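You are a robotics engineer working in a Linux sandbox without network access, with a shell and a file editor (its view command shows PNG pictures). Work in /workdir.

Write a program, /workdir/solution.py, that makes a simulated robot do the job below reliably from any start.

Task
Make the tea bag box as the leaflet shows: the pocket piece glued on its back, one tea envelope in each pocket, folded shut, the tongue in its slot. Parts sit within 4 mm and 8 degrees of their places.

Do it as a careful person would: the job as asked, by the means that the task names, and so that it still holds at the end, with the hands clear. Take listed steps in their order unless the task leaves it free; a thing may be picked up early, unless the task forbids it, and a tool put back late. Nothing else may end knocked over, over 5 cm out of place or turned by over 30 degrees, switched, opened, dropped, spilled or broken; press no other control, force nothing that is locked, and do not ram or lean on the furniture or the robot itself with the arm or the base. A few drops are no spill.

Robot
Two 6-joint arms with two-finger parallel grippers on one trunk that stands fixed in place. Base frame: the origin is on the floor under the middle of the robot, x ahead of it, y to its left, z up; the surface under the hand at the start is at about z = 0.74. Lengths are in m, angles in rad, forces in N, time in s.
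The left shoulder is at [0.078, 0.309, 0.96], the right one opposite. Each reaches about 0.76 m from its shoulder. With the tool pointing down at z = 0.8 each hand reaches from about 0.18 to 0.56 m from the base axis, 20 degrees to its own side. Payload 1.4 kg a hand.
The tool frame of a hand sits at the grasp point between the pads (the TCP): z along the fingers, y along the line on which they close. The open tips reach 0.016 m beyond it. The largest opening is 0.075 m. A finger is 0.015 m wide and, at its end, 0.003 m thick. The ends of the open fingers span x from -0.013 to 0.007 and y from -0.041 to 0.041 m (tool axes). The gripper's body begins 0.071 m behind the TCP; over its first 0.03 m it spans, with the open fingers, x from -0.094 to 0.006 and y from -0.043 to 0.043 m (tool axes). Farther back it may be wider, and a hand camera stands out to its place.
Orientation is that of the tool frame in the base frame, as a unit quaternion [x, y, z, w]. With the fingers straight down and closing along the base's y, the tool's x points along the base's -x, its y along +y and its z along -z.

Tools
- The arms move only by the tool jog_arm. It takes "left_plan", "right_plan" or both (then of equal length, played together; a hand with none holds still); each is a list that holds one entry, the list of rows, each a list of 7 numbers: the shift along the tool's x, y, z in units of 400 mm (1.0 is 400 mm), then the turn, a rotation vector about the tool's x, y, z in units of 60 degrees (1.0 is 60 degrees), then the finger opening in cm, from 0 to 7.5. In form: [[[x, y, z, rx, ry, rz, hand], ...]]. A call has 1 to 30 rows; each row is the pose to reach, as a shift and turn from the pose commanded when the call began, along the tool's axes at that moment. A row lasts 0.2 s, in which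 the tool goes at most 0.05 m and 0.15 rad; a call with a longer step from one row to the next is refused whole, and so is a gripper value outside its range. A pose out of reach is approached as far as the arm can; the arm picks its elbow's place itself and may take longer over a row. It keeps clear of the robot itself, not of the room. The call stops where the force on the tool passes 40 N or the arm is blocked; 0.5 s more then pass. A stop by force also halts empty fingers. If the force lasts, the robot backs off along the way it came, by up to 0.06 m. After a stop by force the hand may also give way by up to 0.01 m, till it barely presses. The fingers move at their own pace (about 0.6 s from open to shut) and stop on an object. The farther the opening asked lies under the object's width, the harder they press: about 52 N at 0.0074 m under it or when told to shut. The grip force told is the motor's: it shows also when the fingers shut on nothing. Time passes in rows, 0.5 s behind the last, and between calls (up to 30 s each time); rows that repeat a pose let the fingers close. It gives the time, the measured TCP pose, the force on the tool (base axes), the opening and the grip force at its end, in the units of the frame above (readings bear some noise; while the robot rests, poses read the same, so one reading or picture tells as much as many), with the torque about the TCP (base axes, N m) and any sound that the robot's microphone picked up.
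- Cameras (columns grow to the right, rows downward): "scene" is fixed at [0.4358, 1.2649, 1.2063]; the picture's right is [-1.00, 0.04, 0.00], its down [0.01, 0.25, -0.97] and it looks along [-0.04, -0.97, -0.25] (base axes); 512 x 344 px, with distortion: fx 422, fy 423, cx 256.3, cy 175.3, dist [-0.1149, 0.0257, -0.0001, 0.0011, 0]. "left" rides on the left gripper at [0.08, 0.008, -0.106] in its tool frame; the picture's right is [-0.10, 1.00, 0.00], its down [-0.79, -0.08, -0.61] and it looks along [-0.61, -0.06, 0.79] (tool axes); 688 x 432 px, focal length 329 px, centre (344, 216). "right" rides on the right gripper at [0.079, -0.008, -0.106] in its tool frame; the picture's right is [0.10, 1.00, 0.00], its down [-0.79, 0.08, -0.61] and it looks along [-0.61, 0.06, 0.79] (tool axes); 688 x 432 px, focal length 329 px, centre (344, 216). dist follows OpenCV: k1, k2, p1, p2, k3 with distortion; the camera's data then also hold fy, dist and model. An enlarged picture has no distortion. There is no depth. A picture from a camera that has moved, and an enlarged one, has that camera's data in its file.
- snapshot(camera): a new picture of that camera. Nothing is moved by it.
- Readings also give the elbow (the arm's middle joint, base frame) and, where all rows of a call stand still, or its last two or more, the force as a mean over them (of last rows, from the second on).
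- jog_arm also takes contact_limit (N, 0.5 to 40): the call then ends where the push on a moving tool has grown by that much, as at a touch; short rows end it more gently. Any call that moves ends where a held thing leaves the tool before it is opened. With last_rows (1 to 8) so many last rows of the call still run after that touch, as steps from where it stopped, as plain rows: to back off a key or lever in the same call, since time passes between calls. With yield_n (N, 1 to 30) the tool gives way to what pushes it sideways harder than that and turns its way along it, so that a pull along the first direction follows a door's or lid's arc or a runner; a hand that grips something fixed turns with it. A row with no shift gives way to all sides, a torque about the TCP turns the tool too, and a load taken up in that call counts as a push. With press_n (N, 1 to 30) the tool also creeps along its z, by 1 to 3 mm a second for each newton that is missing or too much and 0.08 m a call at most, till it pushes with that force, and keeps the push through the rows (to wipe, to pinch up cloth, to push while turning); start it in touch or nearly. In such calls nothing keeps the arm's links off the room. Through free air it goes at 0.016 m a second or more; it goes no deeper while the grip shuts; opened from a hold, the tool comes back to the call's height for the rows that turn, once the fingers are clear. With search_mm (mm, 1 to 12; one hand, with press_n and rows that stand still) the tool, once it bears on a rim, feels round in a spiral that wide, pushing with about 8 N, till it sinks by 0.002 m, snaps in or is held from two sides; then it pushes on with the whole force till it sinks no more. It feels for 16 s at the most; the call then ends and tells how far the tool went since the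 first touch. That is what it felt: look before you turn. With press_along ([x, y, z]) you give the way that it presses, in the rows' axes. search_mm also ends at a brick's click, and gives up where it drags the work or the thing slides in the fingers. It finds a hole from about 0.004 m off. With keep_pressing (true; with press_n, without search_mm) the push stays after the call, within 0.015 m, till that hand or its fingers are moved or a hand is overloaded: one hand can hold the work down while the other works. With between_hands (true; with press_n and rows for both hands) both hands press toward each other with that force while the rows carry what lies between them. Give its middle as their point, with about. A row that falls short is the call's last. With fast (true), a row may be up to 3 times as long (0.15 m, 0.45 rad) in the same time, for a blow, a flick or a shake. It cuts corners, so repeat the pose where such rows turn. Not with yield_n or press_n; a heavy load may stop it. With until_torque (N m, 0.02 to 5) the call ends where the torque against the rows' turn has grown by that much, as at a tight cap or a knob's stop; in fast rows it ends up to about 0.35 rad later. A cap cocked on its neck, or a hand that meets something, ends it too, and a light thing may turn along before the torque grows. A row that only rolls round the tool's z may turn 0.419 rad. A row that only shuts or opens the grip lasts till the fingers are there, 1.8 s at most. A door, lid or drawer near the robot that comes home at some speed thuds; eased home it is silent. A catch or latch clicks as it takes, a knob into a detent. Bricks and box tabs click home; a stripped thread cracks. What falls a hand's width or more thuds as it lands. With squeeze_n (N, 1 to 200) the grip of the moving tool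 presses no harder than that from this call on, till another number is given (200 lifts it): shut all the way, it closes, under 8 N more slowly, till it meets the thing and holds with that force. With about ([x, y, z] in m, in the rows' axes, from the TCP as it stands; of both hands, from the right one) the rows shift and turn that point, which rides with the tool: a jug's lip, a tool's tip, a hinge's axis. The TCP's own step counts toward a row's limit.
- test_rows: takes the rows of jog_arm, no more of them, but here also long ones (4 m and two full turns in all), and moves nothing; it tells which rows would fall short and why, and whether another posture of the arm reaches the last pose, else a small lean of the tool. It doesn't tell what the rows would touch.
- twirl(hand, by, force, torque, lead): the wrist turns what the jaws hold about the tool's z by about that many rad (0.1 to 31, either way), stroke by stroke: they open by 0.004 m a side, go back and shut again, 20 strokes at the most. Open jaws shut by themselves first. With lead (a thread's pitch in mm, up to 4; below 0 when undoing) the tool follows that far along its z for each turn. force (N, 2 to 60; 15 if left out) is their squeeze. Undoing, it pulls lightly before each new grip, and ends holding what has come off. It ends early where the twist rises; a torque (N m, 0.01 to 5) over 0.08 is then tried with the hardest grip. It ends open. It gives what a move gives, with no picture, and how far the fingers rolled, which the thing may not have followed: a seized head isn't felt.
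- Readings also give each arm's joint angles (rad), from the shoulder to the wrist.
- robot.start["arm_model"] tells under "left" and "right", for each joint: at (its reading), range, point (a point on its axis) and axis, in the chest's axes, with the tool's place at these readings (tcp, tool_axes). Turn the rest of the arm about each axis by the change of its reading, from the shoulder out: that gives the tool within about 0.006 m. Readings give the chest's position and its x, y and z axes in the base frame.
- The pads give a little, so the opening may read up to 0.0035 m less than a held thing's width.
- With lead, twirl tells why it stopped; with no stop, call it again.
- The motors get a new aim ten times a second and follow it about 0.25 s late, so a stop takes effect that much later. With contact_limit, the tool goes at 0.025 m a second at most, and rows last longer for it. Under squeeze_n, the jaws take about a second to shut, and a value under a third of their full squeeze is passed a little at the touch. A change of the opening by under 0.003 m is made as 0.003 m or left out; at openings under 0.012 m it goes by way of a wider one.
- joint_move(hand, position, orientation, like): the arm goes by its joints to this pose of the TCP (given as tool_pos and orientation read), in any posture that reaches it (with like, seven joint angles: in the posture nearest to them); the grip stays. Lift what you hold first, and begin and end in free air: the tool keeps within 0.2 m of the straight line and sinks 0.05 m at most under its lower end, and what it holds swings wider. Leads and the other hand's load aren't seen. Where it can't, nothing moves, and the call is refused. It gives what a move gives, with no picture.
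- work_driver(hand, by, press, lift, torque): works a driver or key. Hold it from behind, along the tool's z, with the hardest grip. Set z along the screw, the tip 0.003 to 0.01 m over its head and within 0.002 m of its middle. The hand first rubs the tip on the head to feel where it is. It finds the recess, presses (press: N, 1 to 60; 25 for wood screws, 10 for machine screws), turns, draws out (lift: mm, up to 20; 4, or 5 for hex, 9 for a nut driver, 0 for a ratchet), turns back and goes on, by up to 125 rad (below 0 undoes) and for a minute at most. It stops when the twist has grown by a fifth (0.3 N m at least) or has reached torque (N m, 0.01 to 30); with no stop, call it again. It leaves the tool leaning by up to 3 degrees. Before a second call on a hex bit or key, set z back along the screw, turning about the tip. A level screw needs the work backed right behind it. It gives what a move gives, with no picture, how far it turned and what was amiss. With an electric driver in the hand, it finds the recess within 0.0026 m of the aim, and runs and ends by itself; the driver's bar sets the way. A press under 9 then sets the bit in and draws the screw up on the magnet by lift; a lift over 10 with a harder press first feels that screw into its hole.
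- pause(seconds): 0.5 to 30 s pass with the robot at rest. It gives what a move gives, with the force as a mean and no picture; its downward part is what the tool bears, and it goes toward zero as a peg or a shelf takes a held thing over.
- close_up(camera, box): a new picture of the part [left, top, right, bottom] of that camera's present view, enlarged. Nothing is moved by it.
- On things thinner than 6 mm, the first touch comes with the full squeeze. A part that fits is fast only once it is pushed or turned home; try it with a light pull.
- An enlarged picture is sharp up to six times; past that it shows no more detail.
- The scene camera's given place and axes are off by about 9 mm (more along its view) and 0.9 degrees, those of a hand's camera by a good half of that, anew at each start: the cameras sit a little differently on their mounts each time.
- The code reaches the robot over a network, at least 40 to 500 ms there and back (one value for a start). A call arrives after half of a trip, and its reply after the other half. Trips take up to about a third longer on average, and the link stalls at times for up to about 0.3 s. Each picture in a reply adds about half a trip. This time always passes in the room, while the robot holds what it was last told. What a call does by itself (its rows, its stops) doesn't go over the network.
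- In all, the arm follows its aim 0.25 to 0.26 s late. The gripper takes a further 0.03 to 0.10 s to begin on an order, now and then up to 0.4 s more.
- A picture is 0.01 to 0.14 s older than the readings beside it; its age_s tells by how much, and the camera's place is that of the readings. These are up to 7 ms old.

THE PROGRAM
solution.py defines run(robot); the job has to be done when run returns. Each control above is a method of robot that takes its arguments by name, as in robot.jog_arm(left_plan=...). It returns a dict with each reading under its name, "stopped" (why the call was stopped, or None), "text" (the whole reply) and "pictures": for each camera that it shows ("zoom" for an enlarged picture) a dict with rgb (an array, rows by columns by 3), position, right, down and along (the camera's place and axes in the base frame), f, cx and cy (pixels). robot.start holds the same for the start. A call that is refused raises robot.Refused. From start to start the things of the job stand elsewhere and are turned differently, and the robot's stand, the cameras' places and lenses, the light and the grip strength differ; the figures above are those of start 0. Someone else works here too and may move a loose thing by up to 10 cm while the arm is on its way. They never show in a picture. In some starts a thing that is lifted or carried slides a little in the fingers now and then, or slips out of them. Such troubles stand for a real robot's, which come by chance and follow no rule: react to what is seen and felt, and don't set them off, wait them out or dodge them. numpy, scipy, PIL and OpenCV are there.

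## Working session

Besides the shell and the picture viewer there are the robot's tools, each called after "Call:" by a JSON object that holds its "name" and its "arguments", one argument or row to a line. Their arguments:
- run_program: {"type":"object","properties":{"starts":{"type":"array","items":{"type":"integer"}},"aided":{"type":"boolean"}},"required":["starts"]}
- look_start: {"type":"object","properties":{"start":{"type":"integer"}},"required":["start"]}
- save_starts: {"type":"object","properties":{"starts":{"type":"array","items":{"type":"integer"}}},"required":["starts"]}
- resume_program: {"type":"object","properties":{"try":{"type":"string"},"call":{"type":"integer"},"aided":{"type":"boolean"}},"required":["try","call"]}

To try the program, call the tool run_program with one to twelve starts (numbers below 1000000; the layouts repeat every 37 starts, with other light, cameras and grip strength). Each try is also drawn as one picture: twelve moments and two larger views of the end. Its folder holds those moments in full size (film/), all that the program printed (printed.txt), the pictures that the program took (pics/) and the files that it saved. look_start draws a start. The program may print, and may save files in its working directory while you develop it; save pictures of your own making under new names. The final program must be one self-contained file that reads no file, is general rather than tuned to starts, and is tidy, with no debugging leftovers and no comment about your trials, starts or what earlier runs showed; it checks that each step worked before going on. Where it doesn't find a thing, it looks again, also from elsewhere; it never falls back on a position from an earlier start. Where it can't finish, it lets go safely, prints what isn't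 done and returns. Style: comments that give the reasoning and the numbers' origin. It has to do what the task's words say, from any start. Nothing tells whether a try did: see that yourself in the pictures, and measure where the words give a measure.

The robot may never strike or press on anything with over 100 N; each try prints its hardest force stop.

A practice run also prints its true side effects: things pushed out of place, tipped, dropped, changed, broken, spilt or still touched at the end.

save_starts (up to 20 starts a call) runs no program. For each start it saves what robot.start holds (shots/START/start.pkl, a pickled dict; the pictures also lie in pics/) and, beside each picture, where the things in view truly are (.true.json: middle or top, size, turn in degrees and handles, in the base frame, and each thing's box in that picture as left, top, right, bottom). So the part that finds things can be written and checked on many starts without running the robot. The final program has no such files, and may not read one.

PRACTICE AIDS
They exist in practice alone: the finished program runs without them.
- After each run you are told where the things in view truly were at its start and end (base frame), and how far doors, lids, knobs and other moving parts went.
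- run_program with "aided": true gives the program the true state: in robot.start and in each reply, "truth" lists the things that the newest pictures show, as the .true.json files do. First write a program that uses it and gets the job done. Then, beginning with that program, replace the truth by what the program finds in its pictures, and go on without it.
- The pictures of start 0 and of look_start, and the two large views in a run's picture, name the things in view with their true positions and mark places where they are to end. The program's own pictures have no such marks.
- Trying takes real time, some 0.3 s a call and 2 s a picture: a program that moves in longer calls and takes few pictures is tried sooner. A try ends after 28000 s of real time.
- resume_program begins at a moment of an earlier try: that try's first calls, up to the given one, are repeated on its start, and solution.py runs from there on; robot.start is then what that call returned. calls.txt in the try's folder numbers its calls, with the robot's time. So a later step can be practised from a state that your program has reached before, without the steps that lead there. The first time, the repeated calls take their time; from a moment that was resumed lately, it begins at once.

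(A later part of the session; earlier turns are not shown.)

```bash
cd /workdir && ./o 047 | sed 's/box=\[//' | cut -c1-230 | tail -52; tail -12 runs/047_start0/out.txt; ./o 029 | grep -i 'envelope=' | cut -c1-250
```

```text
#518 t697   sight yellow 1.0 ([431.   -4.1 741.6] mm, [ -0.1  -0.1 116. ] deg) [-1.83 1.9 -1.09]
#527 t705   sight yellow 1.0 ([431.4  -4.4 741.5] mm, [  0.   -0.3 115.9] deg) [ 0.44 -0.31 -0.13]
#535 t714   table at 737.3094 [-0.8 -1.2 4.5]
#538 t718   shut on yellow 0.0554 6.0 [-1.3 -0.5 2.8]
#541 t721   held yellow 0.9451 ([-18.6   0.5  30. ] mm, [  -0.6 -144.4    0.6] deg) [ 0.84 0.51 -0.78] [-0.11 -0.52 -0.22]
#546 t727   unmoved -1 0.5302
#546 t727   sight box 0.7953 ([344.3  68.1 740.3] mm, [ 0.3 -0.8 74.1] deg) [ 3.17 1.28 -0.09]
#555 t736   unmoved -5 0.105
#555 t736   held yellow 0.7528 ([-15.1   0.5  32.6] mm, [  -0.2 -137.8    0.9] deg) [3.52 0.02 2.55] [-0.21 6.61 0.33]
#555 t736   sight box 0.7282 ([346.   69.7 739.9] mm, [ 0.4 -0.8 74.3] deg) [ 1.71 1.57 -0.37]
#560 t740   unmoved -5 0.5688
#560 t740   held yellow 0.7528 ([-15.1   0.5  32.6] mm, [  -0.2 -137.8    1. ] deg) [ 0. -0. -0.] [-0.01 0.04 0.02]
#560 t740   sight box 0.5266 ([346.2  69.4 739.8] mm, [ 0.3 -0.6 74.2] deg) [ 0.16 -0.31 -0.14]
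#560 t740 346.  65. 741.]/164.0/0 envelope=[336.  38. 746.]/162.0/2 envelope=[334.  29. 781.]/165.0/23 envelope=[ 402. -218.  782.]/-110.0/90
#574 t756 346.  65. 741.]/164.0/0 envelope=[336.  38. 746.]/162.0/2 envelope=[340.  43. 763.]/165.0/19 envelope=[ 402. -218.  782.]/-110.0/90
#574 t756 == checkpoint yellow
#574 t756   ease take the purple envelope 3.647
#577 t761   sight purple 0.9913 ([ 404.5 -215.6  779. ] mm, [-116.    21.   115.9] deg) [ 5.43 -1.23 -4.01]
#582 t766   sight purple 0.9771 ([ 404.5 -215.6  778.4] mm, [-115.8   21.2  115.9] deg) [-0.01 0.03 -0.6 ]
#587 t774   shut on purple 0.0558 7.0 [0.4 0.3 0.4]
#588 t776 envelope=[336.  38. 746.]/162.0/2 envelope=[340.  43. 763.]/165.0/19 envelope=[ 402. -217.  810.]/-111.0/90
#588 t776   ease lay the purple down 1.1321
#588 t776   lay ([446.9  -7.7 742.5] mm, [  0.    0.  111.2] deg) 10
#592 t782   held purple 0.9932 ([13.   0.4 25.4] mm, [-162.8   -0.1  -76.5] deg) [0.78 0.44 0.37] [-0.11 -0.16 0.01]
#599 t792   sight purple 1.0 ([446.   -9.1 740.1] mm, [ -0.1   0.1 111.3] deg) [-0.9 -1.47 -2.37]
#602 t800   sight purple 1.0 ([443.6  -5.1 741.5] mm, [ -0.6   0.3 111.3] deg) [-2.41 4.01 1.34]
#613 t811   sight purple 0.9907 ([444.2  -6.2 740.9] mm, [ -0.4   0.1 111.2] deg) [ 0.59 -1.08 -0.55]
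#626 t824   table at 737.6547 [ 0. -0.5 4.9]
#629 t828   shut on purple 0.0554 8.3 [-0.5 0.6 2.7]
#632 t831   held purple 0.914 ([-16.5  -0.3  29.3] mm, [   0.  -144.3    0.3] deg) [ 2.55 -0.29 -1.59] [-0.02 -0.56 0.04]
#638 t838   unmoved 0 0.7588
#638 t838   sight box 0.9539 ([346.5  69.9 740.4] mm, [ 0.5 -0.6 74.2] deg) [0.25 0.48 0.64]
#645 t844   unmoved -4 0.3613
#645 t844   held purple 0.866 ([-18.6   0.   27.8] mm, [  -0.  -151.5    0.4] deg) [-2.12 0.34 -1.54] [-0.07 -7.2 0.01]
#645 t844   sight box 0.8286 ([345.   70.3 740.2] mm, [ 0.3 -0.9 74.5] deg) [-1.5 0.4 -0.19]
#653 t851   unmoved -6 0.4026
#653 t851   held purple 0.8713 ([-20.4   0.2  25.3] mm, [   0.1 -159.7    0.4] deg) [-1.75 0.14 -2.49] [-0.01 -8.18 0.09]
#653 t851   sight box 0.8398 ([345.3  70.  740.6] mm, [ 0.6 -0.9 74.4] deg) [ 0.38 -0.29 0.37]
#658 t856   unmoved -3 0.5619
#658 t856   held purple 0.8396 ([-20.7   0.4  22.3] mm, [   0.3 -165.7    0.7] deg) [-0.3 0.19 -2.95] [-0.1 -6. 0.19]
#658 t856   sight box 0.8773 ([344.5  70.7 740.1] mm, [ 0.5 -1.  74.5] deg) [-0.82 0.74 -0.52]
#664 t862   unmoved -4 0.4688
#664 t862   held purple 0.7542 ([-20.5   0.5  18.7] mm, [   0.2 -173.1    0.8] deg) [ 0.22 0.1 -3.62] [-0.05 -7.4 -0.03]
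#664 t862   sight box 0.8182 ([344.8  70.9 740. ] mm, [ 0.3 -0.8 74.5] deg) [ 0.28 0.23 -0.06]
#664 t862 CRASH Traceback (most recent call last):
  File "solution.py", line 1894, in run
  File "solution.py", line 1902, in main
  File "solution.py", line 1596, in insert
  File "solution.py", line 1411, in hover
<run_path>.Trouble: the purple cannot be brought to its place

#664 t862 end cpu 8.1024
         ~~~~^^^^^
  File "solution.py", line 1902, in main
    job.lay_envelope(name); job.take_by_tail(name); job.insert(name); ck(job,name)
                                                    ~~~~~~~~~~^^^^^^
  File "solution.py", line 1596, in insert
    self.hover(name, "box", lambda: self.where["box"] @ way[0], (0.02, 0.0))
    ~~~~~~~~~~^^^^^^^^^^^^^^^^^^^^^^^^^^^^^^^^^^^^^^^^^^^^^^^^^^^^^^^^^^^^^^
  File "solution.py", line 1411, in hover
    raise Trouble(f"the {name} cannot be brought to its place")
<run_path>.Trouble: the purple cannot be brought to its place

#664 t862 end cpu 8.1024
#366 t509   tipped box=[337.  50. 765.]/163.0/31 envelope=[ 486. -250.  782.]/-110.0/90 envelope=[ 318. -187.  782.]/-110.0/90 envelope=[ 402. -218.  782.]/-110.0/90 bottom=0.1 top=29.9 flap=1.4 front
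#396 t548 envelope=[ 487. -247.  809.]/-110.0/90 envelope=[ 318. -187.  782.]/-110.0/90 envelope=[ 402. -218.  782.]/-110.0/90
#458 t621 box=[342.  59. 741.]/162.0/0 envelope=[328.  18. 759.]/162.0/8 envelope=[ 318. -187.  782.]/-110.0/90 envelope=[ 402. -218.  782.]/-110.0/90
#483 t645 box=[343.  65. 741.]/164.0/0 envelope=[336.  42. 747.]/162.0/1 envelope=[ 318. -187.  782.]/-110.0/90 envelope=[ 402. -218.  782.]/-110.0/90
#502 t669 envelope=[336.  42. 747.]/162.0/1 envelope=[ 318. -187.  811.]/-110.0/90 envelope=[ 402. -218.  782.]/-110.0/90
#559 t737 box=[343.  65. 741.]/164.0/0 envelope=[336.  42. 747.]/162.0/1 envelope=[332.  30. 766.]/164.0/9 envelope=[ 402. -218.  782.]/-110.0/90
#580 t757 box=[344.  69. 741.]/166.0/0 envelope=[337.  45. 747.]/164.0/1 envelope=[337.  48. 755.]/163.0/3 envelope=[ 402. -218.  782.]/-110.0/90
#606 t786 envelope=[337.  45. 747.]/164.0/1 envelope=[337.  48. 755.]/163.0/3 envelope=[ 402. -217.  811.]/-110.0/90
#665 t856 box=[344.  69. 741.]/166.0/0 envelope=[337.  45. 747.]/164.0/1 envelope=[337.  48. 755.]/163.0/3 envelope=[336.  39. 776.]/166.0/9
#685 t874 box=[345.  70. 741.]/166.0/0 envelope=[338.  47. 747.]/164.0/1 envelope=[337.  49. 755.]/163.0/3 envelope=[338.  50. 762.]/166.0/7
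```

```bash
cd /workdir && ls && wc -l src/*.py && cat m2.py && cat build.py
```

```text
build.py
dev0.py
devkit.py
dry.py
exp
kin.py
m1.py
m1b.py
m2.py
mont.py
o
pics
runs
shots
solution.py
src
start0
t1.py
t10.py
t11.py
t12.py
t13.py
t14.py
t15.py
t16.py
t17.py
t2.py
t20.py
t21.py
t22.py
t23.py
t3.py
t4.py
t5.py
t6.py
t7.py
t8.py
t9.py
vis0.py
  137 src/a_geom.py
  121 src/b_shapes.py
  272 src/c_eyes.py
  198 src/d_arm.py
   98 src/e_room.py
  293 src/f_survey.py
  171 src/g_handle.py
  160 src/h_glue.py
   78 src/i_box.py
   74 src/j_fill.py
  228 src/k_fold.py
 1830 total
def main(job):
    job.raise_top(); note(tr(*HING)); ck(job,'top')
    job.park(job.left)
    for name in ORDER:
        job.lay_envelope(name); job.take_by_tail(name); job.insert(name); ck(job,name)
    job.seat_envelopes(); note(tr('envelope',*HING)); ck(job,'seat')
    job.fold_front(); ck(job,'front')
    job.bend_tongue(); ck(job,'bent')
    job.feel_front(); ck(job,'felt')
    job.fold_top(); ck(job,'t1')
# build.py main.py [run tag]: dev build -> solution.py ; build.py final -> the deliverable
import sys,glob,re,base64,zlib,pickle
src=''.join(open(f).read() for f in sorted(glob.glob('/workdir/src/[a-y]_*.py')))
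if sys.argv[1]=='final':
    out=''.join(l for l in (src+open('/workdir/src/z_run.py').read()).splitlines(True) if not l.rstrip().endswith('# DEV'))
else:
    c=''
    if len(sys.argv)>2:
        d=glob.glob(f'/workdir/runs/{sys.argv[2]}*')[0]; raw=open(f'{d}/ck_{sys.argv[3]}.pkl','rb').read(); c=base64.b64encode(zlib.compress(raw)).decode(); print('resume',d.split('/')[-1],'call',pickle.loads(raw)['n'])
    out=src+open('/workdir/devkit.py').read()+f'CHECKPOINT={c!r}\n'+open(sys.argv[1]).read()
compile(out,'solution.py','exec'); open('/workdir/solution.py','w').write(out)
```

```bash
cd /workdir && cat src/j_fill.py
```

```text
# ------------------------------------------------------------------------------------------------
# Steps 3 to 5: an envelope goes into each pocket.
# ------------------------------------------------------------------------------------------------
# In the rack an envelope is taken by its side edges from the label's side. Held so, the fingers would
# reach under it, so it is laid down and taken again at its tail, by the fingers' lowest corner.
RACK_GRIPS = [grip_at(vec(-3, 0, 9), vec(-22, 0, 0), 180, pitch - 90) for pitch in (40, 35, 30, 25, 18, 10)]
TAIL_GRIP = grip_at(TOE, vec(-30, 0, -2.2), 0, 36)


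def entering(pocket, u, lift, dip):
    """An envelope's pose in the box's frame: the lower edge of its nose at u, lift (mm) over the
    pocket's floor, and its nose down by dip degrees."""
    R = about(Y, dip)
    return Pose(vec(u, 0, LEDGES[pocket][1] + lift) - R @ vec(34, 0, -2.5), R)


def way_in(pocket):
    """Down onto the ledge before the pocket's mouth and along the floor, until the fingers are 2 mm
    from the side walls."""
    mouth = MOUTHS[pocket]
    return [entering(pocket, mouth - 5, 7, 9), entering(pocket, mouth - 2, 1, 9),
            entering(pocket, mouth + 6, 0.8, 7), entering(pocket, (9, 10.5, 13)[pocket], 0.8, 5)]


class Filler(Carrier):
    def raise_top(self):
        """Raise the top wing by about 12 degrees and leave the box with its mouths toward the right hand."""
        def ease(pose):
            return self.room.ease(self.right, [pose @ way_in(k)[i] @ TAIL_GRIP for k in (0, 2) for i in (0, -1)], ("box", "table"), 0.075)

        aim = np.array([0.34, (self.room.blocks["glue board"][0].p[1] + self.room.blocks["rack"][0].p[1]) / 2])
        places = sorted((p for p in self.free_places() if 0 < p.yaw < 110 and ease(p) > 1),
                        key=lambda p: np.linalg.norm(p.p[:2] - aim) + abs(p.yaw - 70) / 600)
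        pose = self.take_box_to([[p, tipped(p, TOP, 32)] for p in places])[0]
        arm = self.arms[self.held["box"][0]]
        self.tip_box(pose, TOP, 32)
        self.set_down(pose)
        self.measure_creases(self.close_look(arm, "box"))

    def lay_envelope(self, name):
        arm, near = self.right, ("rack", "bars -90", "bars 0", "bars 90")
        grip = self.approach(arm, name, lambda: first_good(
            RACK_GRIPS, lambda g: self.grip_ease(arm, name, self.where[name], g, near), f"take the {name} envelope"), 0.035)
        arm.creep(self.where[name] @ grip, step=0.012)
        self.close_on(arm, name)
        arm.go(arm.goal.shifted(Z * 0.03), step=0.008)
        note(tr("envelope"))  # DEV
        self.lay_down(name, (self.where["box"] @ vec(-60, -110, 0))[:2], [TAIL_GRIP])

    def take_by_tail(self, name):
        """The envelope is only 5 mm thick, so the open fingers feel for the table on either side of it."""
        arm = self.right
        self.approach(arm, name, lambda: TAIL_GRIP, 0.02)
        arm.creep((self.where[name] @ TAIL_GRIP).shifted(Z * 0.004), step=0.008)
        arm.settle()
        if arm.press(-Z, 2.5, 0.012) is None:
            raise Trouble("the fingers have not met the table")
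        note("  table at", (arm.pose @ TOE)[2] / MM, arm.force)  # DEV
        arm.go(arm.goal.shifted(Z * 0.001))
        self.close_on(arm, name)
        arm.go(arm.goal.shifted(Z * 0.025), step=0.008)
        self.check_held(name)

    def insert(self, name):
        arm, way = self.right, way_in(ORDER.index(name))
        self.hover(name, "box", lambda: self.where["box"] @ way[0], (0.02, 0.0))
        note(tr("envelope", "box"))  # DEV
        for pose in way:
            arm.creep(self.tool_for(name, self.where["box"] @ pose), step=0.003)
        self.let_go(name, None)
        self.look(arm)  # DEV
        note(tr("envelope", "box"))  # DEV
```

```bash
cd /workdir && cat src/a_geom.py src/b_shapes.py src/c_eyes.py
```

```text
import copy
import time

import cv2
import numpy as np
from scipy.ndimage import gaussian_filter1d, map_coordinates
from scipy.optimize import least_squares
from scipy.spatial.transform import Rotation

MM = 0.001
X, Y, Z = np.eye(3)


def vec(*mm):
    """A vector in metres from millimetres."""
    return np.array(mm, float) * MM


def unit(v):
    return np.asarray(v, float) / np.linalg.norm(v)


def turn(v):
    """The rotation matrix of a rotation vector (Rodrigues)."""
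    return cv2.Rodrigues(np.asarray(v, float))[0]


def about(axis, degrees):
    return turn(unit(axis) * np.radians(degrees))


def rotvec(R):
    return Rotation.from_matrix(R).as_rotvec()


def wrap(degrees):
    return (degrees + 180.0) % 360.0 - 180.0


def heading(v):
    return np.degrees(np.arctan2(v[1], v[0]))


class Pose:
    """A rigid placement. pose @ pose chains them, pose @ points maps points."""

    def __init__(self, p=(0, 0, 0), R=None):
        self.p = np.array(p, float)
        self.R = np.eye(3) if R is None else np.array(R, float)

    def __matmul__(self, other):
        if isinstance(other, Pose):
            return Pose(self.R @ other.p + self.p, self.R @ other.R)
        return np.asarray(other) @ self.R.T + self.p

    def inv(self):
        return Pose(-self.R.T @ self.p, self.R.T)

    def shifted(self, d):
        return Pose(self.p + d, self.R)

    def nudged(self, x):
        """Shifted by x[:3] and turned by x[3:] about its own origin, both in the outer axes."""
        return Pose(self.p + x[:3], turn(x[3:6]) @ self.R)

    def minus(self, other):
        return np.r_[self.p - other.p, rotvec(self.R @ other.R.T)]

    @property
    def yaw(self):
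        return heading(self.R[:, 0])

    def __repr__(self):
        return f"({np.round(self.p / MM, 1)} mm, {np.round(np.degrees(rotvec(self.R)), 1)} deg)"


def pointing(yaw, pitch=0.0, roll=0.0):
    """Tool axes: fingers down and the camera behind them for one who faces along yaw; pitch
    swings the fingertips forward, roll swings them to the left."""
    return about(Z, yaw) @ about(Y, -pitch) @ about(X, roll) @ np.diag([-1.0, 1.0, -1.0])


class Chain:
    """An arm's kinematics, from robot.start["arm_model"]. The third of its seven joints is fixed."""
    MOVING = [0, 1, 3, 4, 5, 6]

    def __init__(self, start, hand):
        model = start["arm_model"][hand]
        chest = Pose(start["chest position"], np.array(start["chest axes"]).T)
        self.at = np.array(model["at"])[self.MOVING]
        self.limits = np.array(model["range"])[self.MOVING]
        self.points = chest @ np.array(model["point"])[self.MOVING]
        self.axes = np.array([unit(chest.R @ model["axis"][j]) for j in self.MOVING])
        u, _, vt = np.linalg.svd(np.array(model["tool_axes"]).T)
        self.tool = chest @ Pose(model["tcp"], u @ vt)
        # With the elbow and the wrist's yaw at a right angle and all else at zero, the upper arm
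        # stands up and the hand points ahead: the link lengths for the inverse are read off there.
        tool, points, axes = self.forward([0, 0, np.pi / 2, 0, np.pi / 2, 0], True)
        self.base = points[0]
        self.signs = np.sign([axes[0, 2], axes[4, 2], axes[5, 0]])
        wrist = np.array([points[4, 0], self.base[1], points[3, 2]])
        self.wrist_in_tool = tool.inv() @ wrist
        self.shoulder = np.array([points[1, 0] - self.base[0], points[1, 2]])
        self.upper = points[2, 2] - points[1, 2]
        fore = points[3] - points[2]
        self.fore, self.fore_bend = np.hypot(fore[0], fore[2]), np.arctan2(fore[2], fore[0])
        self.hand = wrist[0] - points[3, 0]

    def forward(self, q, with_joints=False):
        link, points, axes = Pose(), [], []
        for point, axis, angle in zip(self.points, self.axes, np.asarray(q) - self.at):
            points.append(link @ point)
            axes.append(link.R @ axis)
            R = turn(axis * angle)
            link = link @ Pose(point - R @ point, R)
        tool = link @ self.tool
        return (tool, np.array(points), np.array(axes)) if with_joints else tool

    def inverse(self, pose):
        """Joint angles (elbow up) and the least room that is left to a joint's limit or to the
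        stretched arm, in rad; below zero the pose is out of reach."""
        wrist = pose @ self.wrist_in_tool - self.base
        swing = np.arctan2(wrist[1], wrist[0])
        R = turn(Z * -swing) @ pose.R
        dip, yaw = np.arctan2(-R[2, 2], R[0, 2]), np.arcsin(np.clip(R[1, 2], -1, 1))
        rest = (turn(Y * dip) @ turn(Z * yaw)).T @ R
        roll = np.arctan2(rest[2, 1], rest[1, 1])
        ahead = np.hypot(wrist[0], wrist[1]) - self.hand * np.cos(dip) - self.shoulder[0]
        up = wrist[2] + self.base[2] + self.hand * np.sin(dip) - self.shoulder[1]
        cos = (ahead ** 2 + up ** 2 - self.upper ** 2 - self.fore ** 2) / (2 * self.upper * self.fore)
        bend = np.arccos(np.clip(cos, -1, 1))
        lean = np.arctan2(ahead, up) - np.arctan2(self.fore * np.sin(bend), self.upper + self.fore * np.cos(bend))
        elbow = bend + self.fore_bend
        q = np.array([swing * self.signs[0], lean, elbow, dip + np.pi / 2 - lean - elbow,
                      np.pi / 2 + yaw * self.signs[1], roll * self.signs[2]])
        stretch = bend - 0.25 if cos < 1 else -0.25 - (cos - 1) * 3
        return q, min(np.min(q - self.limits[:, 0]), np.min(self.limits[:, 1] - q), stretch)


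# ------------------------------------------------------------------------------------------------
# The things of the job. All sizes are in mm, measured on the parts with the hand cameras.
#
# The box's frame lies on the inside of the back panel, in its middle: u (x) runs along the blank
# toward the front panel, v (y) across it, w (z) up. The pocket piece has the same frame when it is
# in its place. An envelope's frame is in its middle, with x toward the edge that goes in first.
# ------------------------------------------------------------------------------------------------
TABLE = 0.74
CARD = 1.5
LEDGES = ((-7.5, 0.8), (-7.5, 10.1), (-1.5, 19.0))    # u where each pocket's floor begins, w of it
MOUTHS = (-7.5, -1.5, 4.7)                            # u where each pocket's roof begins
ORDER = ("green", "yellow", "purple")                 # the leaflet's steps 3 to 5, lowest pocket first


class Shape:
    """A thing as a set of flat faces; points are in metres."""

    def __init__(self, faces):
        self.points = np.concatenate(faces) * MM
        self.faces = np.split(np.arange(len(self.points)), np.cumsum([len(f) for f in faces])[:-1])
        self.edges = np.concatenate([np.c_[f, np.roll(f, -1)] for f in self.faces])


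def prism(outline, low, high):
    """The faces of a plane outline drawn up from one height to another."""
    a, b = (np.c_[outline, np.full(len(outline), h)] for h in (low, high))
    return [a, b] + [np.array([a[i - 1], a[i], b[i], b[i - 1]]) for i in range(len(a))]


def oblong(u0, u1, v):
    return np.array([(u0, -v), (u1, -v), (u1, v), (u0, v)], float)


def piece_faces():
    """A plate, two pleated side walls, the end wall and three dividers with stepped mouths."""
    faces = prism(oblong(-44.5, 44.5, 39), 0, 0.8)
    pleats = [(34.5 if i % 2 else 31.5, 1.2 + 4.3 * i) for i in range(9)]
    for side in (1, -1):
        for (v0, w0), (v1, w1) in zip(pleats, pleats[1:]):
            faces.append([(-29.4, side * v0, w0), (44, side * v0, w0), (44, side * v1, w1), (-29.4, side * v1, w1)])
    faces.append([(44.3, -33, 0.8), (44.3, 33, 0.8), (44.3, 33, 35.6), (44.3, -33, 35.6)])
    return faces + [np.c_[oblong(u, 44, 32), np.full(4, w)] for u, w in zip(MOUTHS, (9.7, 18.6, 27.4))]


def round_faces(profile, sides=20):
    """A turned body from its (radius, height) profile."""
    ring = np.array([(np.cos(a), np.sin(a)) for a in np.arange(sides) * 2 * np.pi / sides])
    rings = [np.c_[ring * r, np.full(sides, h)] for r, h in profile]
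    return [rings[0], rings[-1]] + [np.array([a[i - 1], a[i], b[i], b[i - 1]])
                                    for a, b in zip(rings, rings[1:]) for i in range(sides)]


# The blank's creases: u of each and the way (+u or -u) in which its wing runs on.
BOTTOM, FRONT, TOP, FLAP, TONGUE = range(5)
CREASES = ((46, 1), (84, 1), (-46, -1), (-86, -1), (-116, -1))
FRONT_END, TONGUE_END, SLOT = 173, -124, 145.5
FLAT, SHUT = np.zeros(5), np.full(5, 90.0)
PANELS = (oblong(-46, 46, 40), oblong(46, 84, 40), oblong(84, FRONT_END, 40), oblong(-86, -46, 40),
          np.array([(-86, -40), (-86, 40), (-110, 40), (-116, 34), (-116, -34), (-110, -40)], float),
          np.array([(-116, -13.5), (-116, 13.5), (-121, 13.5), (-124, 10.5), (-124, -10.5), (-121, -13.5)]))


def panel_frames(angles):
    """For the back and the panel behind each crease: where a point of the flat blank goes to."""
    frames = [Pose()]
    for k, ((u, way), angle) in enumerate(zip(CREASES, angles)):
        axis, R = vec(u, 0, -CARD / 2), about(Y, -way * angle)
        frames.append(frames[0 if k in (BOTTOM, TOP) else -1] @ Pose(axis - R @ axis, R))
    return frames


class Box(Shape):
    """The blank, with or without the pocket piece; folded() gives its points at some angles."""

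    def __init__(self, with_piece):
        parts = [prism(panel, -CARD, 0) for panel in PANELS]
        if with_piece:
            parts[0] += piece_faces()
        super().__init__(sum(parts, []))
        self.panel = np.concatenate([np.full(sum(map(len, part)), k) for k, part in enumerate(parts)])

    def folded(self, angles):
        points = self.points.copy()
        for k, frame in enumerate(panel_frames(angles)):
            points[self.panel == k] = frame @ self.points[self.panel == k]
        return points


BLANK, BOX = Box(False), Box(True)
PIECE = Shape(piece_faces())
# An envelope is 68 x 56 x 5 with rounded edges: two slabs stand for the rounding.
ENVELOPE = Shape(prism(oblong(-34, 34, 28), -1, 1) + prism(oblong(-33, 33, 27), -2.5, 2.5))
RACKED = Shape(prism(oblong(-34, 16, 28), -1, 1) + prism(oblong(-33, 16, 27), -2.5, 2.5))   # above the rack's bars
# The shut front's marks, from the slot's middle: the slot and the white oval that is printed beyond it.
SLIT = Shape([np.c_[oblong(-2, 2, 15.5), np.zeros(4)]])
OVAL = Shape([[(36.6 + 21.2 * np.cos(a), 24.2 * np.sin(a), 0) for a in np.radians(range(0, 360, 10))]])
# The flap's white print, from the middle of the tongue's crease.
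PRINT = Shape([[(-27, -37, 0), (-7, -37, 0), (-3, -33, 0), (-3, 33, 0), (-7, 37, 0), (-27, 37, 0)]])
BOARD = Shape(prism(oblong(-150, 150, 60), 0, 8))
# The bottle's frame is at its nozzle; the holder hides all under 30 mm.
HOLSTERED = Shape(round_faces([(15, 32), (15, 102), (13, 106), (9, 108)]))
BOTTLE = Shape(round_faces([(13, 30.5), (14.9, 32.5), (14.9, 102), (13, 106), (9, 108)]))
NOZZLE = Shape(round_faces([(0.8, 0), (3, 21.8), (8, 21.9), (8, 25)]))
BAND = Shape(round_faces([(14.9, 83.1), (14.9, 94)])[9:17])         # the green band's side toward -x
HOLE = Shape(round_faces([(9.3, 29.9), (9.3, 30)]))                 # the holder's, in the same frame


def finger_points(side, opening):
    """Corners of a finger in the tool's frame: a plate that thickens and widens away from its tip."""
    return np.array([(x, side * (opening / MM / 2 + y), z) for x, z, thick in
                     ((7, 16, 3), (-13, 16, 3), (7, -24, 13), (7, -56, 24), (-94, -56, 24))
                     for y in (0, thick)]) * MM


HAND_BODY = np.array([(x, y, z) for x in (-94, 7) for y in (-50, 50) for z in (-63, -101)]) * MM
TIP = vec(-3, 0, 16)            # the middle of the fingers' ends,
TOE, HEEL = vec(7, 0, 16), vec(-13, 0, 16)      # their corner on the camera's side, and the other
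# The corner of each fingertip that the hand's camera sees topmost, from the finger's inner face.
APEX = vec(5.0, 1.7, 16.0)


# ------------------------------------------------------------------------------------------------
# Seeing. Each thing is told from the table by a ratio of colours, which shadows and exposure leave
# alone, and is located by fitting its model's outline to the edges of that ratio.
# ------------------------------------------------------------------------------------------------
# A colour is log(R/G), log(B/G) and -log(G), less the table's. In the first two, card lies near
# (0.14, 0.23) and up to (0.6, 0.1) in its own shade, the envelopes near (-0.6, -0.1), (0, -0.6) and
# (0.1, 0.7), and white near (-0.3, 0.3). For each tint: weights that give 1 about halfway from the
# table, and bounds on the first two.
TINTS = {"card": ((3.7, 3.7, 0), (-0.03, -1), (2, 0.45)), "green": ((-3, 0, 0), (-2, -0.45), (0, 0.15)),
         "yellow": ((0, -3.3, 0), (-0.3, -2), (0.2, 0)), "purple": ((0, 2.4, 0), (-0.08, 0.47), (0.45, 2)),
         "white": ((-2.7, 2.7, 0), (-2, 0.1), (-0.1, 1)), "pale": ((-1.2, 5.5, 0), (-2, 0.1), (0, 1)),
         "dark": ((0, 0, 1.1), (-2, -2), (2, 2))}


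class View:
    """A hand camera's picture with the joint readings and the finger opening that go with it."""

    def __init__(self, arm, picture):
        self.arm, self.q, self.opening = arm, arm.joints_in(picture), arm.width
        self.rgb = np.asarray(picture["rgb"])
        # Pixel centres are whole numbers here; the camera's data count from the picture's corner.
        self.f, self.centre = picture["f"], np.array([picture["cx"], picture["cy"]]) - 0.5
        self.hidden = np.zeros(self.rgb.shape[:2], np.uint8)
        for part in (finger_points(1, self.opening), finger_points(-1, self.opening), HAND_BODY):
            self.hide(part, arm.mount(), 2)
        smooth = cv2.GaussianBlur(self.rgb.astype(np.float32), (0, 0), 0.7) + 8
        logs = np.log(np.dstack([smooth[..., ::2], np.ones_like(self.hidden)]) / smooth[..., 1:2])
        # The table is what lies near (0.28, -0.34).
        wood = logs[(np.abs(logs[..., :2] - (0.32, -0.36)) < (0.12, 0.15)).all(2) & (self.hidden == 0)]
        self.colours = logs - (np.median(wood, 0) if len(wood) > 5000 else np.float32((0.28, -0.34, -4.8)))
        # The same differences without the logarithm: where two colours blur, these mix evenly.
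        self.linear = (np.exp(self.colours) - 1) * smooth[..., 1:2]
        self.colours *= 1 + np.clip(smooth[..., 1:2] - 125, 0, 60) / 100        # bright parts are paler

    @property
    def camera(self):
        return self.arm.camera(self.q)

    def hide(self, points, camera=None, margin=0):
        """Leave out what lies behind the convex body with these corners, and a margin (px) round it."""
        camera = camera or self.camera
        points = points[(camera.inv() @ points)[:, 2] > 0.005]
        if len(points) > 2:
            corners = np.clip(self.pixels(points, camera), -3000, 3000).astype(np.int32)
            cv2.fillConvexPoly(self.hidden, cv2.convexHull(corners), 1)
            cv2.polylines(self.hidden, [cv2.convexHull(corners)], True, 1, 2 * margin + 1)

    def pixels(self, points, camera=None):
        d = (camera or self.camera).inv() @ points
        return self.centre + self.f * d[..., :2] / np.maximum(d[..., 2:], 0.002)

    def rays(self, pixels):
        d = (np.asarray(pixels, float) - self.centre) / self.f
        return np.concatenate([d, np.ones_like(d[..., :1])], -1) @ self.camera.R.T

    def on_level(self, pixels, z):
        """Where the lines of sight through these pixels meet a height."""
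        rays, eye = self.rays(pixels), self.camera.p
        return eye + rays * (z - eye[2]) / np.minimum(rays[..., 2:], -0.02)

    def tint(self, colour):
        return self.colours @ np.float32(TINTS[colour][0])

    def mask(self, colour):
        _, low, high = TINTS[colour]
        within = ((self.colours[..., :2] > low) & (self.colours[..., :2] < high)).all(2)
        within &= (self.rgb.max(2) > 25) | (colour == "dark")
        return ((self.tint(colour) > 1) & within & (self.hidden == 0)).astype(np.uint8)

    def shown(self, points, camera=None):
        """The share of these points that the picture shows, or would show from another place."""
        return np.mean(sample(self.hidden, self.pixels(points, camera), 1) == 0)

    def silhouette(self, shape, points, camera=None, scale=1.0):
        corners = (np.clip(self.pixels(points, camera), -3000, 3000) + 0.5) * scale - 0.5
        corners = np.round(corners * 16).astype(np.int32)
        image = np.zeros([round(n * scale) for n in self.hidden.shape], np.uint8)
        for face in shape.faces:
            cv2.fillConvexPoly(image, corners[face], 1, cv2.LINE_8, 4)
        return image

    def outline(self, shape, points, camera):
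        """Samples of the model's outline, every 3 px: the edges' ends, the share of the way between
        them, the pixels and the outward normals."""
        ends = shape.edges[np.all((camera.inv() @ points)[shape.edges, 2] > 0.02, axis=1)]
        a, b = self.pixels(points, camera)[ends].transpose(1, 0, 2)
        length = np.linalg.norm(b - a, axis=1)
        counts = np.clip(np.round(length / 3), 0, 300).astype(int)
        which = np.repeat(np.arange(len(ends)), counts)
        share = (np.arange(len(which)) - np.repeat(np.cumsum(counts) - counts, counts) + 0.5) / counts[which]
        ends, normals = ends[which], (b - a)[which, ::-1] * (1, -1) / length[which, None]
        pixels = self.pixels(along(points, ends, share), camera)
        keep = sample(self.hidden, pixels, 1) == 0
        ends, share, pixels, normals = ends[keep], share[keep], pixels[keep], normals[keep]
        # Drawn three times as large, the silhouette tells to half a pixel which edges bound it.
        drawn = self.silhouette(shape, points, camera, 3.0)
        left, right = (sample(drawn, (pixels + s * normals + 0.5) * 3 - 0.5, 1) for s in (0.5, -0.5))
        keep = np.nonzero(left != right)[0]
        keep = keep[np.unique(np.round(pixels[keep] / 2.5), axis=0, return_index=True)[1]]
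        return ends[keep], share[keep], pixels[keep], normals[keep] * np.where(left[keep] > 0, -1, 1)[:, None]

    def edges(self, colour, pixels, normals, reach):
        """How far along each normal the colour falls off most steeply; nan where it doesn't."""
        steps = np.arange(-reach - 4, reach + 4.1, 0.5)
        line, rows = pixels[:, None] + steps[:, None] * normals[:, None], np.arange(len(pixels))
        fall, even = (-2 * gaussian_filter1d(map_coordinates(image, [line[..., 1], line[..., 0]], order=1, mode="nearest"),
                                             1.6, axis=1, order=1)
                      for image in (np.minimum(self.tint(colour), 2.2), self.linear @ np.float32(TINTS[colour][0])))
        fall[cv2.dilate(sample(self.hidden, line, 1), np.ones((1, 7), np.uint8)) > 0] = 0
        best = 8 + np.argmax((fall * (1 - 0.5 * (steps / (reach + 3)) ** 2))[:, 8:-8], axis=1)
        found = (fall[rows, best] > 0.15) & (fall[rows, best - 1] > 0) & (fall[rows, best + 1] > 0)
        # In the ratios a dark thing seems a pixel smaller all round; the linear colours put that right.
        best += np.argmax(even[rows[:, None], best[:, None] + np.arange(-3, 4)], axis=1) - 3
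        a, b, c = (even[rows, best + k] for k in (-1, 0, 1))
        return np.where(found, steps[best] + np.clip(0.25 * (a - c) / np.minimum(a - 2 * b + c, -1e-9), -0.5, 0.5), np.nan)


def fingertips(views):
    """The pixels of the two fingers' apexes (left one first) in pictures taken with one opening. They
    are the topmost points of what is dark in nearly all of them, within 22 px of their given place."""
    red = np.percentile([view.rgb[..., 0] for view in views], 70, axis=0).astype(np.float32)
    red, tips = cv2.GaussianBlur(cv2.resize(red, None, fx=4, fy=4, interpolation=cv2.INTER_CUBIC), (0, 0), 2), []
    for side in (-1, 1):
        guess = views[0].pixels(apex(side, views[0].opening), views[0].arm.given_mount)
        x0, y0 = np.round(4 * (guess - (34, 40))).astype(int)
        patch = red[y0:y0 + 4 * 86, x0:x0 + 4 * 68]
        dark, light = np.percentile(patch, 2), np.median(patch[:40])
        _, labels, stats, _ = cv2.connectedComponentsWithStats((patch < (dark + light) / 2).astype(np.uint8))
        rooted = [k for k in np.unique(labels[-1]) if k]
        if light < 1.5 * dark or not rooted:
            raise Trouble("the fingertips are not to be made out")
        rows, columns = np.nonzero(labels == max(rooted, key=lambda k: stats[k, cv2.CC_STAT_AREA]))
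        top, middle = rows.min(), columns[rows < rows.min() + 6].mean()
        tips.append((np.array([x0 + middle, y0 + top - 0.5]) + 0.5) / 4 - 0.5)
    return np.array(tips)


def apex(side, opening):
    return APEX * (1, side, 1) + Y * side * opening / 2


def along(points, ends, share):
    return points[ends[:, 0]] * (1 - share[:, None]) + points[ends[:, 1]] * share[:, None]


def sample(image, pixels, outside):
    """The image at the nearest pixels."""
    x, y = np.round(pixels).astype(int).T
    inside = (x >= 0) & (y >= 0) & (x < image.shape[1]) & (y < image.shape[0])
    values = np.where(inside, image[np.clip(y, 0, image.shape[0] - 1), np.clip(x, 0, image.shape[1] - 1)], outside)
    return np.ascontiguousarray(values.T.astype(image.dtype))


def fit(sights, spread, reaches, extra=None, x=None):
    """Fit parameters x (zero at first, with these standard deviations) to outlines in pictures.
    sights lists (view, shape, colour, place), where place(x) gives the shape's points and the
    camera. Edges are sought within each reach (px) in turn. extra(x) may add more residuals.
    Returns x and, for each sight, the share of its outline that has an edge within 1.5 px."""
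    spread = np.asarray(spread, float)
    x = np.zeros(len(spread)) if x is None else x
    for reach in reaches:
        matches, totals = [], []
        for view, shape, colour, place in sights:
            ends, share, pixels, normals = view.outline(shape, *place(x))
            offset = view.edges(colour, pixels, normals, reach) if len(ends) else np.zeros(0)
            ok = np.isfinite(offset)
            matches.append((ends[ok], share[ok], pixels[ok] + normals[ok] * offset[ok, None], normals[ok]))
            totals.append(len(ends))

        def misses(x):
            result = []
            for (view, _, _, place), (ends, share, found, normals) in zip(sights, matches):
                points, camera = place(x)
                result.append(np.sum((view.pixels(along(points, ends, share), camera) - found) * normals, 1))
            return result

        def residuals(x):
            return np.concatenate(misses(x) + [x / spread] + ([extra(x)] if extra else []))

        count, r = sum(len(m[0]) for m in matches), residuals(x)
        slopes = np.array([(residuals(x + step) - r) * 100 for step in np.diag(spread / 100)]).T
        # Least squares on the linear model, reweighted so that stray edges lose their say.
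        change, weights = np.zeros(len(x)), np.ones(len(r))
        for scale in np.geomspace(reach, max(0.5, reach / 8), 6):
            weights[:count] = 1 / np.sqrt(1 + ((r + slopes @ change)[:count] / scale) ** 2) / max(1, reach / 4)
            change = np.linalg.lstsq(slopes * weights[:, None], -r * weights, rcond=None)[0]
        x = x + change * spread
    return x, np.array([np.sum(np.abs(m) < 1.5) / max(total, 25) for m, total in zip(misses(x), totals)])


FINE, ROUGH = (5, 3, 2), (18, 12, 8, 5, 3, 2)
# What is left open for a thing on the table: the arm's own error in height and tilt is small.
ON_TABLE = (0.02, 0.02, 0.0008, 0.005, 0.005, 0.3)
UNMOVED = (0.002, 0.002, 0.0015, 0.005, 0.005, 0.03)
ROUGHLY_ON_TABLE = (0.03, 0.03, 0.004, 0.02, 0.02, 0.3)


def locate(views, shape, colour, pose, spread=ON_TABLE, reaches=ROUGH, points=None):
    """The pose of a rigid thing near the given one, and the share of its outline that fits."""
    points = shape.points if points is None else points
    sights = [(v, shape, colour, lambda x, camera=v.camera: (pose.nudged(x) @ points, camera)) for v in views]
    x, shares = fit(sights, spread, reaches)
    return pose.nudged(x), shares.max()


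def locate_box(views, pose, angles, spread, slack, reaches=ROUGH):
    """The same for the box, with the angles of its creases, which may be off by about slack (degrees)."""
    sights = [(v, BOX, "card", lambda x, camera=v.camera: (pose.nudged(x) @ BOX.folded(angles + x[6:]), camera)) for v in views]
    x, shares = fit(sights, np.r_[spread, slack * np.ones(5)], reaches)
    return pose.nudged(x), angles + x[6:], shares.max()


def locate_held(view, marks, held):
    """The same for a thing in the view's own hand, in the tool's frame; marks lists (shape, its points,
    colour). Between the pads it can slide along x and z and turn about y: such changes are tried."""
    camera, best = view.arm.mount(), (0.0, held)
    for dx, dz, dr in [(0, 0, 0), (0, 0.012, 0), (0.012, 0, 0), (-0.012, 0, 0), (0, 0, 0.3), (0, 0, -0.3)]:
        start = Pose().nudged(np.array([dx, 0, dz, 0, dr, 0])) @ held
        sights = [(view, shape, colour, lambda x, points=points: (Pose().nudged(x) @ start @ points, camera))
                  for shape, points, colour in marks]
        x, shares = fit(sights, (0.005, 0.001, 0.005, 0.01, 0.1, 0.01), ROUGH)
        best = max(best, (shares.mean() - 0.1 * (best[0] > 0), Pose().nudged(x) @ start), key=lambda entry: entry[0])
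        if best[0] > 0.7:
            break
    return best[1], best[0]


def unmoved(before, view, region):
    """Whether the fine shading inside a region matches best at the same height in both pictures."""
    logs = [np.log(v.rgb[..., 0].astype(np.float32) + 8) for v in (before, view)]
    a, b = (np.tanh(10 * (cv2.GaussianBlur(g, (0, 0), 1) - cv2.GaussianBlur(g, (0, 0), 3))) for g in logs)
    region = cv2.erode(region & (1 - view.hidden), np.ones((7, 7), np.uint8)) > 0
    match = [np.corrcoef(a[region], np.roll(b, k, 0)[region])[0, 1] for k in range(-8, 9)]
    note("  unmoved", np.argmax(match) - 8, max(match))  # DEV
    return abs(np.argmax(match) - 8) <= 1 and max(match) > 0.5


def search(view, shape, points, mask, stances, turns, allowed):
    """Candidates [(overlap, pose)], best first, for a thing that may be at any allowed place, in one
    of the stances (poses at the right height) and turned in any way. Each blob of the mask is
    compared with the model's silhouette, in a picture of a quarter the size."""
    camera, scale = view.camera, 0.25
    mask, hidden = (cv2.resize(m.astype(np.float32), None, fx=scale, fy=scale, interpolation=cv2.INTER_AREA) > 0.3
                    for m in (mask, view.hidden))
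    count, labels = cv2.connectedComponents(cv2.morphologyEx(mask.astype(np.uint8), cv2.MORPH_CLOSE, np.ones((3, 3), np.uint8)))
    middle, found = (points.min(0) + points.max(0)) / 2, []

    def centre_of(region, z):
        rows, columns = np.nonzero(region)
        return view.on_level((np.array([columns.mean(), rows.mean()]) + 0.5) / scale - 0.5, z)

    for k in range(1, count):
        blob = np.zeros(mask.shape, np.uint8)       # filled, since labels and glue make holes in it
        cv2.fillConvexPoly(blob, cv2.convexHull(cv2.findNonZero((labels == k).astype(np.uint8))), 1)
        blob = (blob > 0) & ~hidden
        for stance in stances if blob.sum() > 15 else []:
            z = (stance @ middle)[2]
            target = centre_of(blob, z)
            for angle in turns if allowed(target) else []:
                pose = Pose(R=about(Z, angle)) @ stance
                pose = pose.shifted(target - pose @ middle)
                for last in [False] * 4 + [True]:
                    drawn = (view.silhouette(shape, pose @ points, camera, scale) > 0) & ~hidden
                    if not drawn.any():
                        break
                    if last:
                        found.append((np.sum(drawn & (mask | blob)) / np.sum(drawn | blob), pose))
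                    else:
                        pose = pose.shifted(target - centre_of(drawn, z))
    return sorted(found, key=lambda entry: -entry[0])
```

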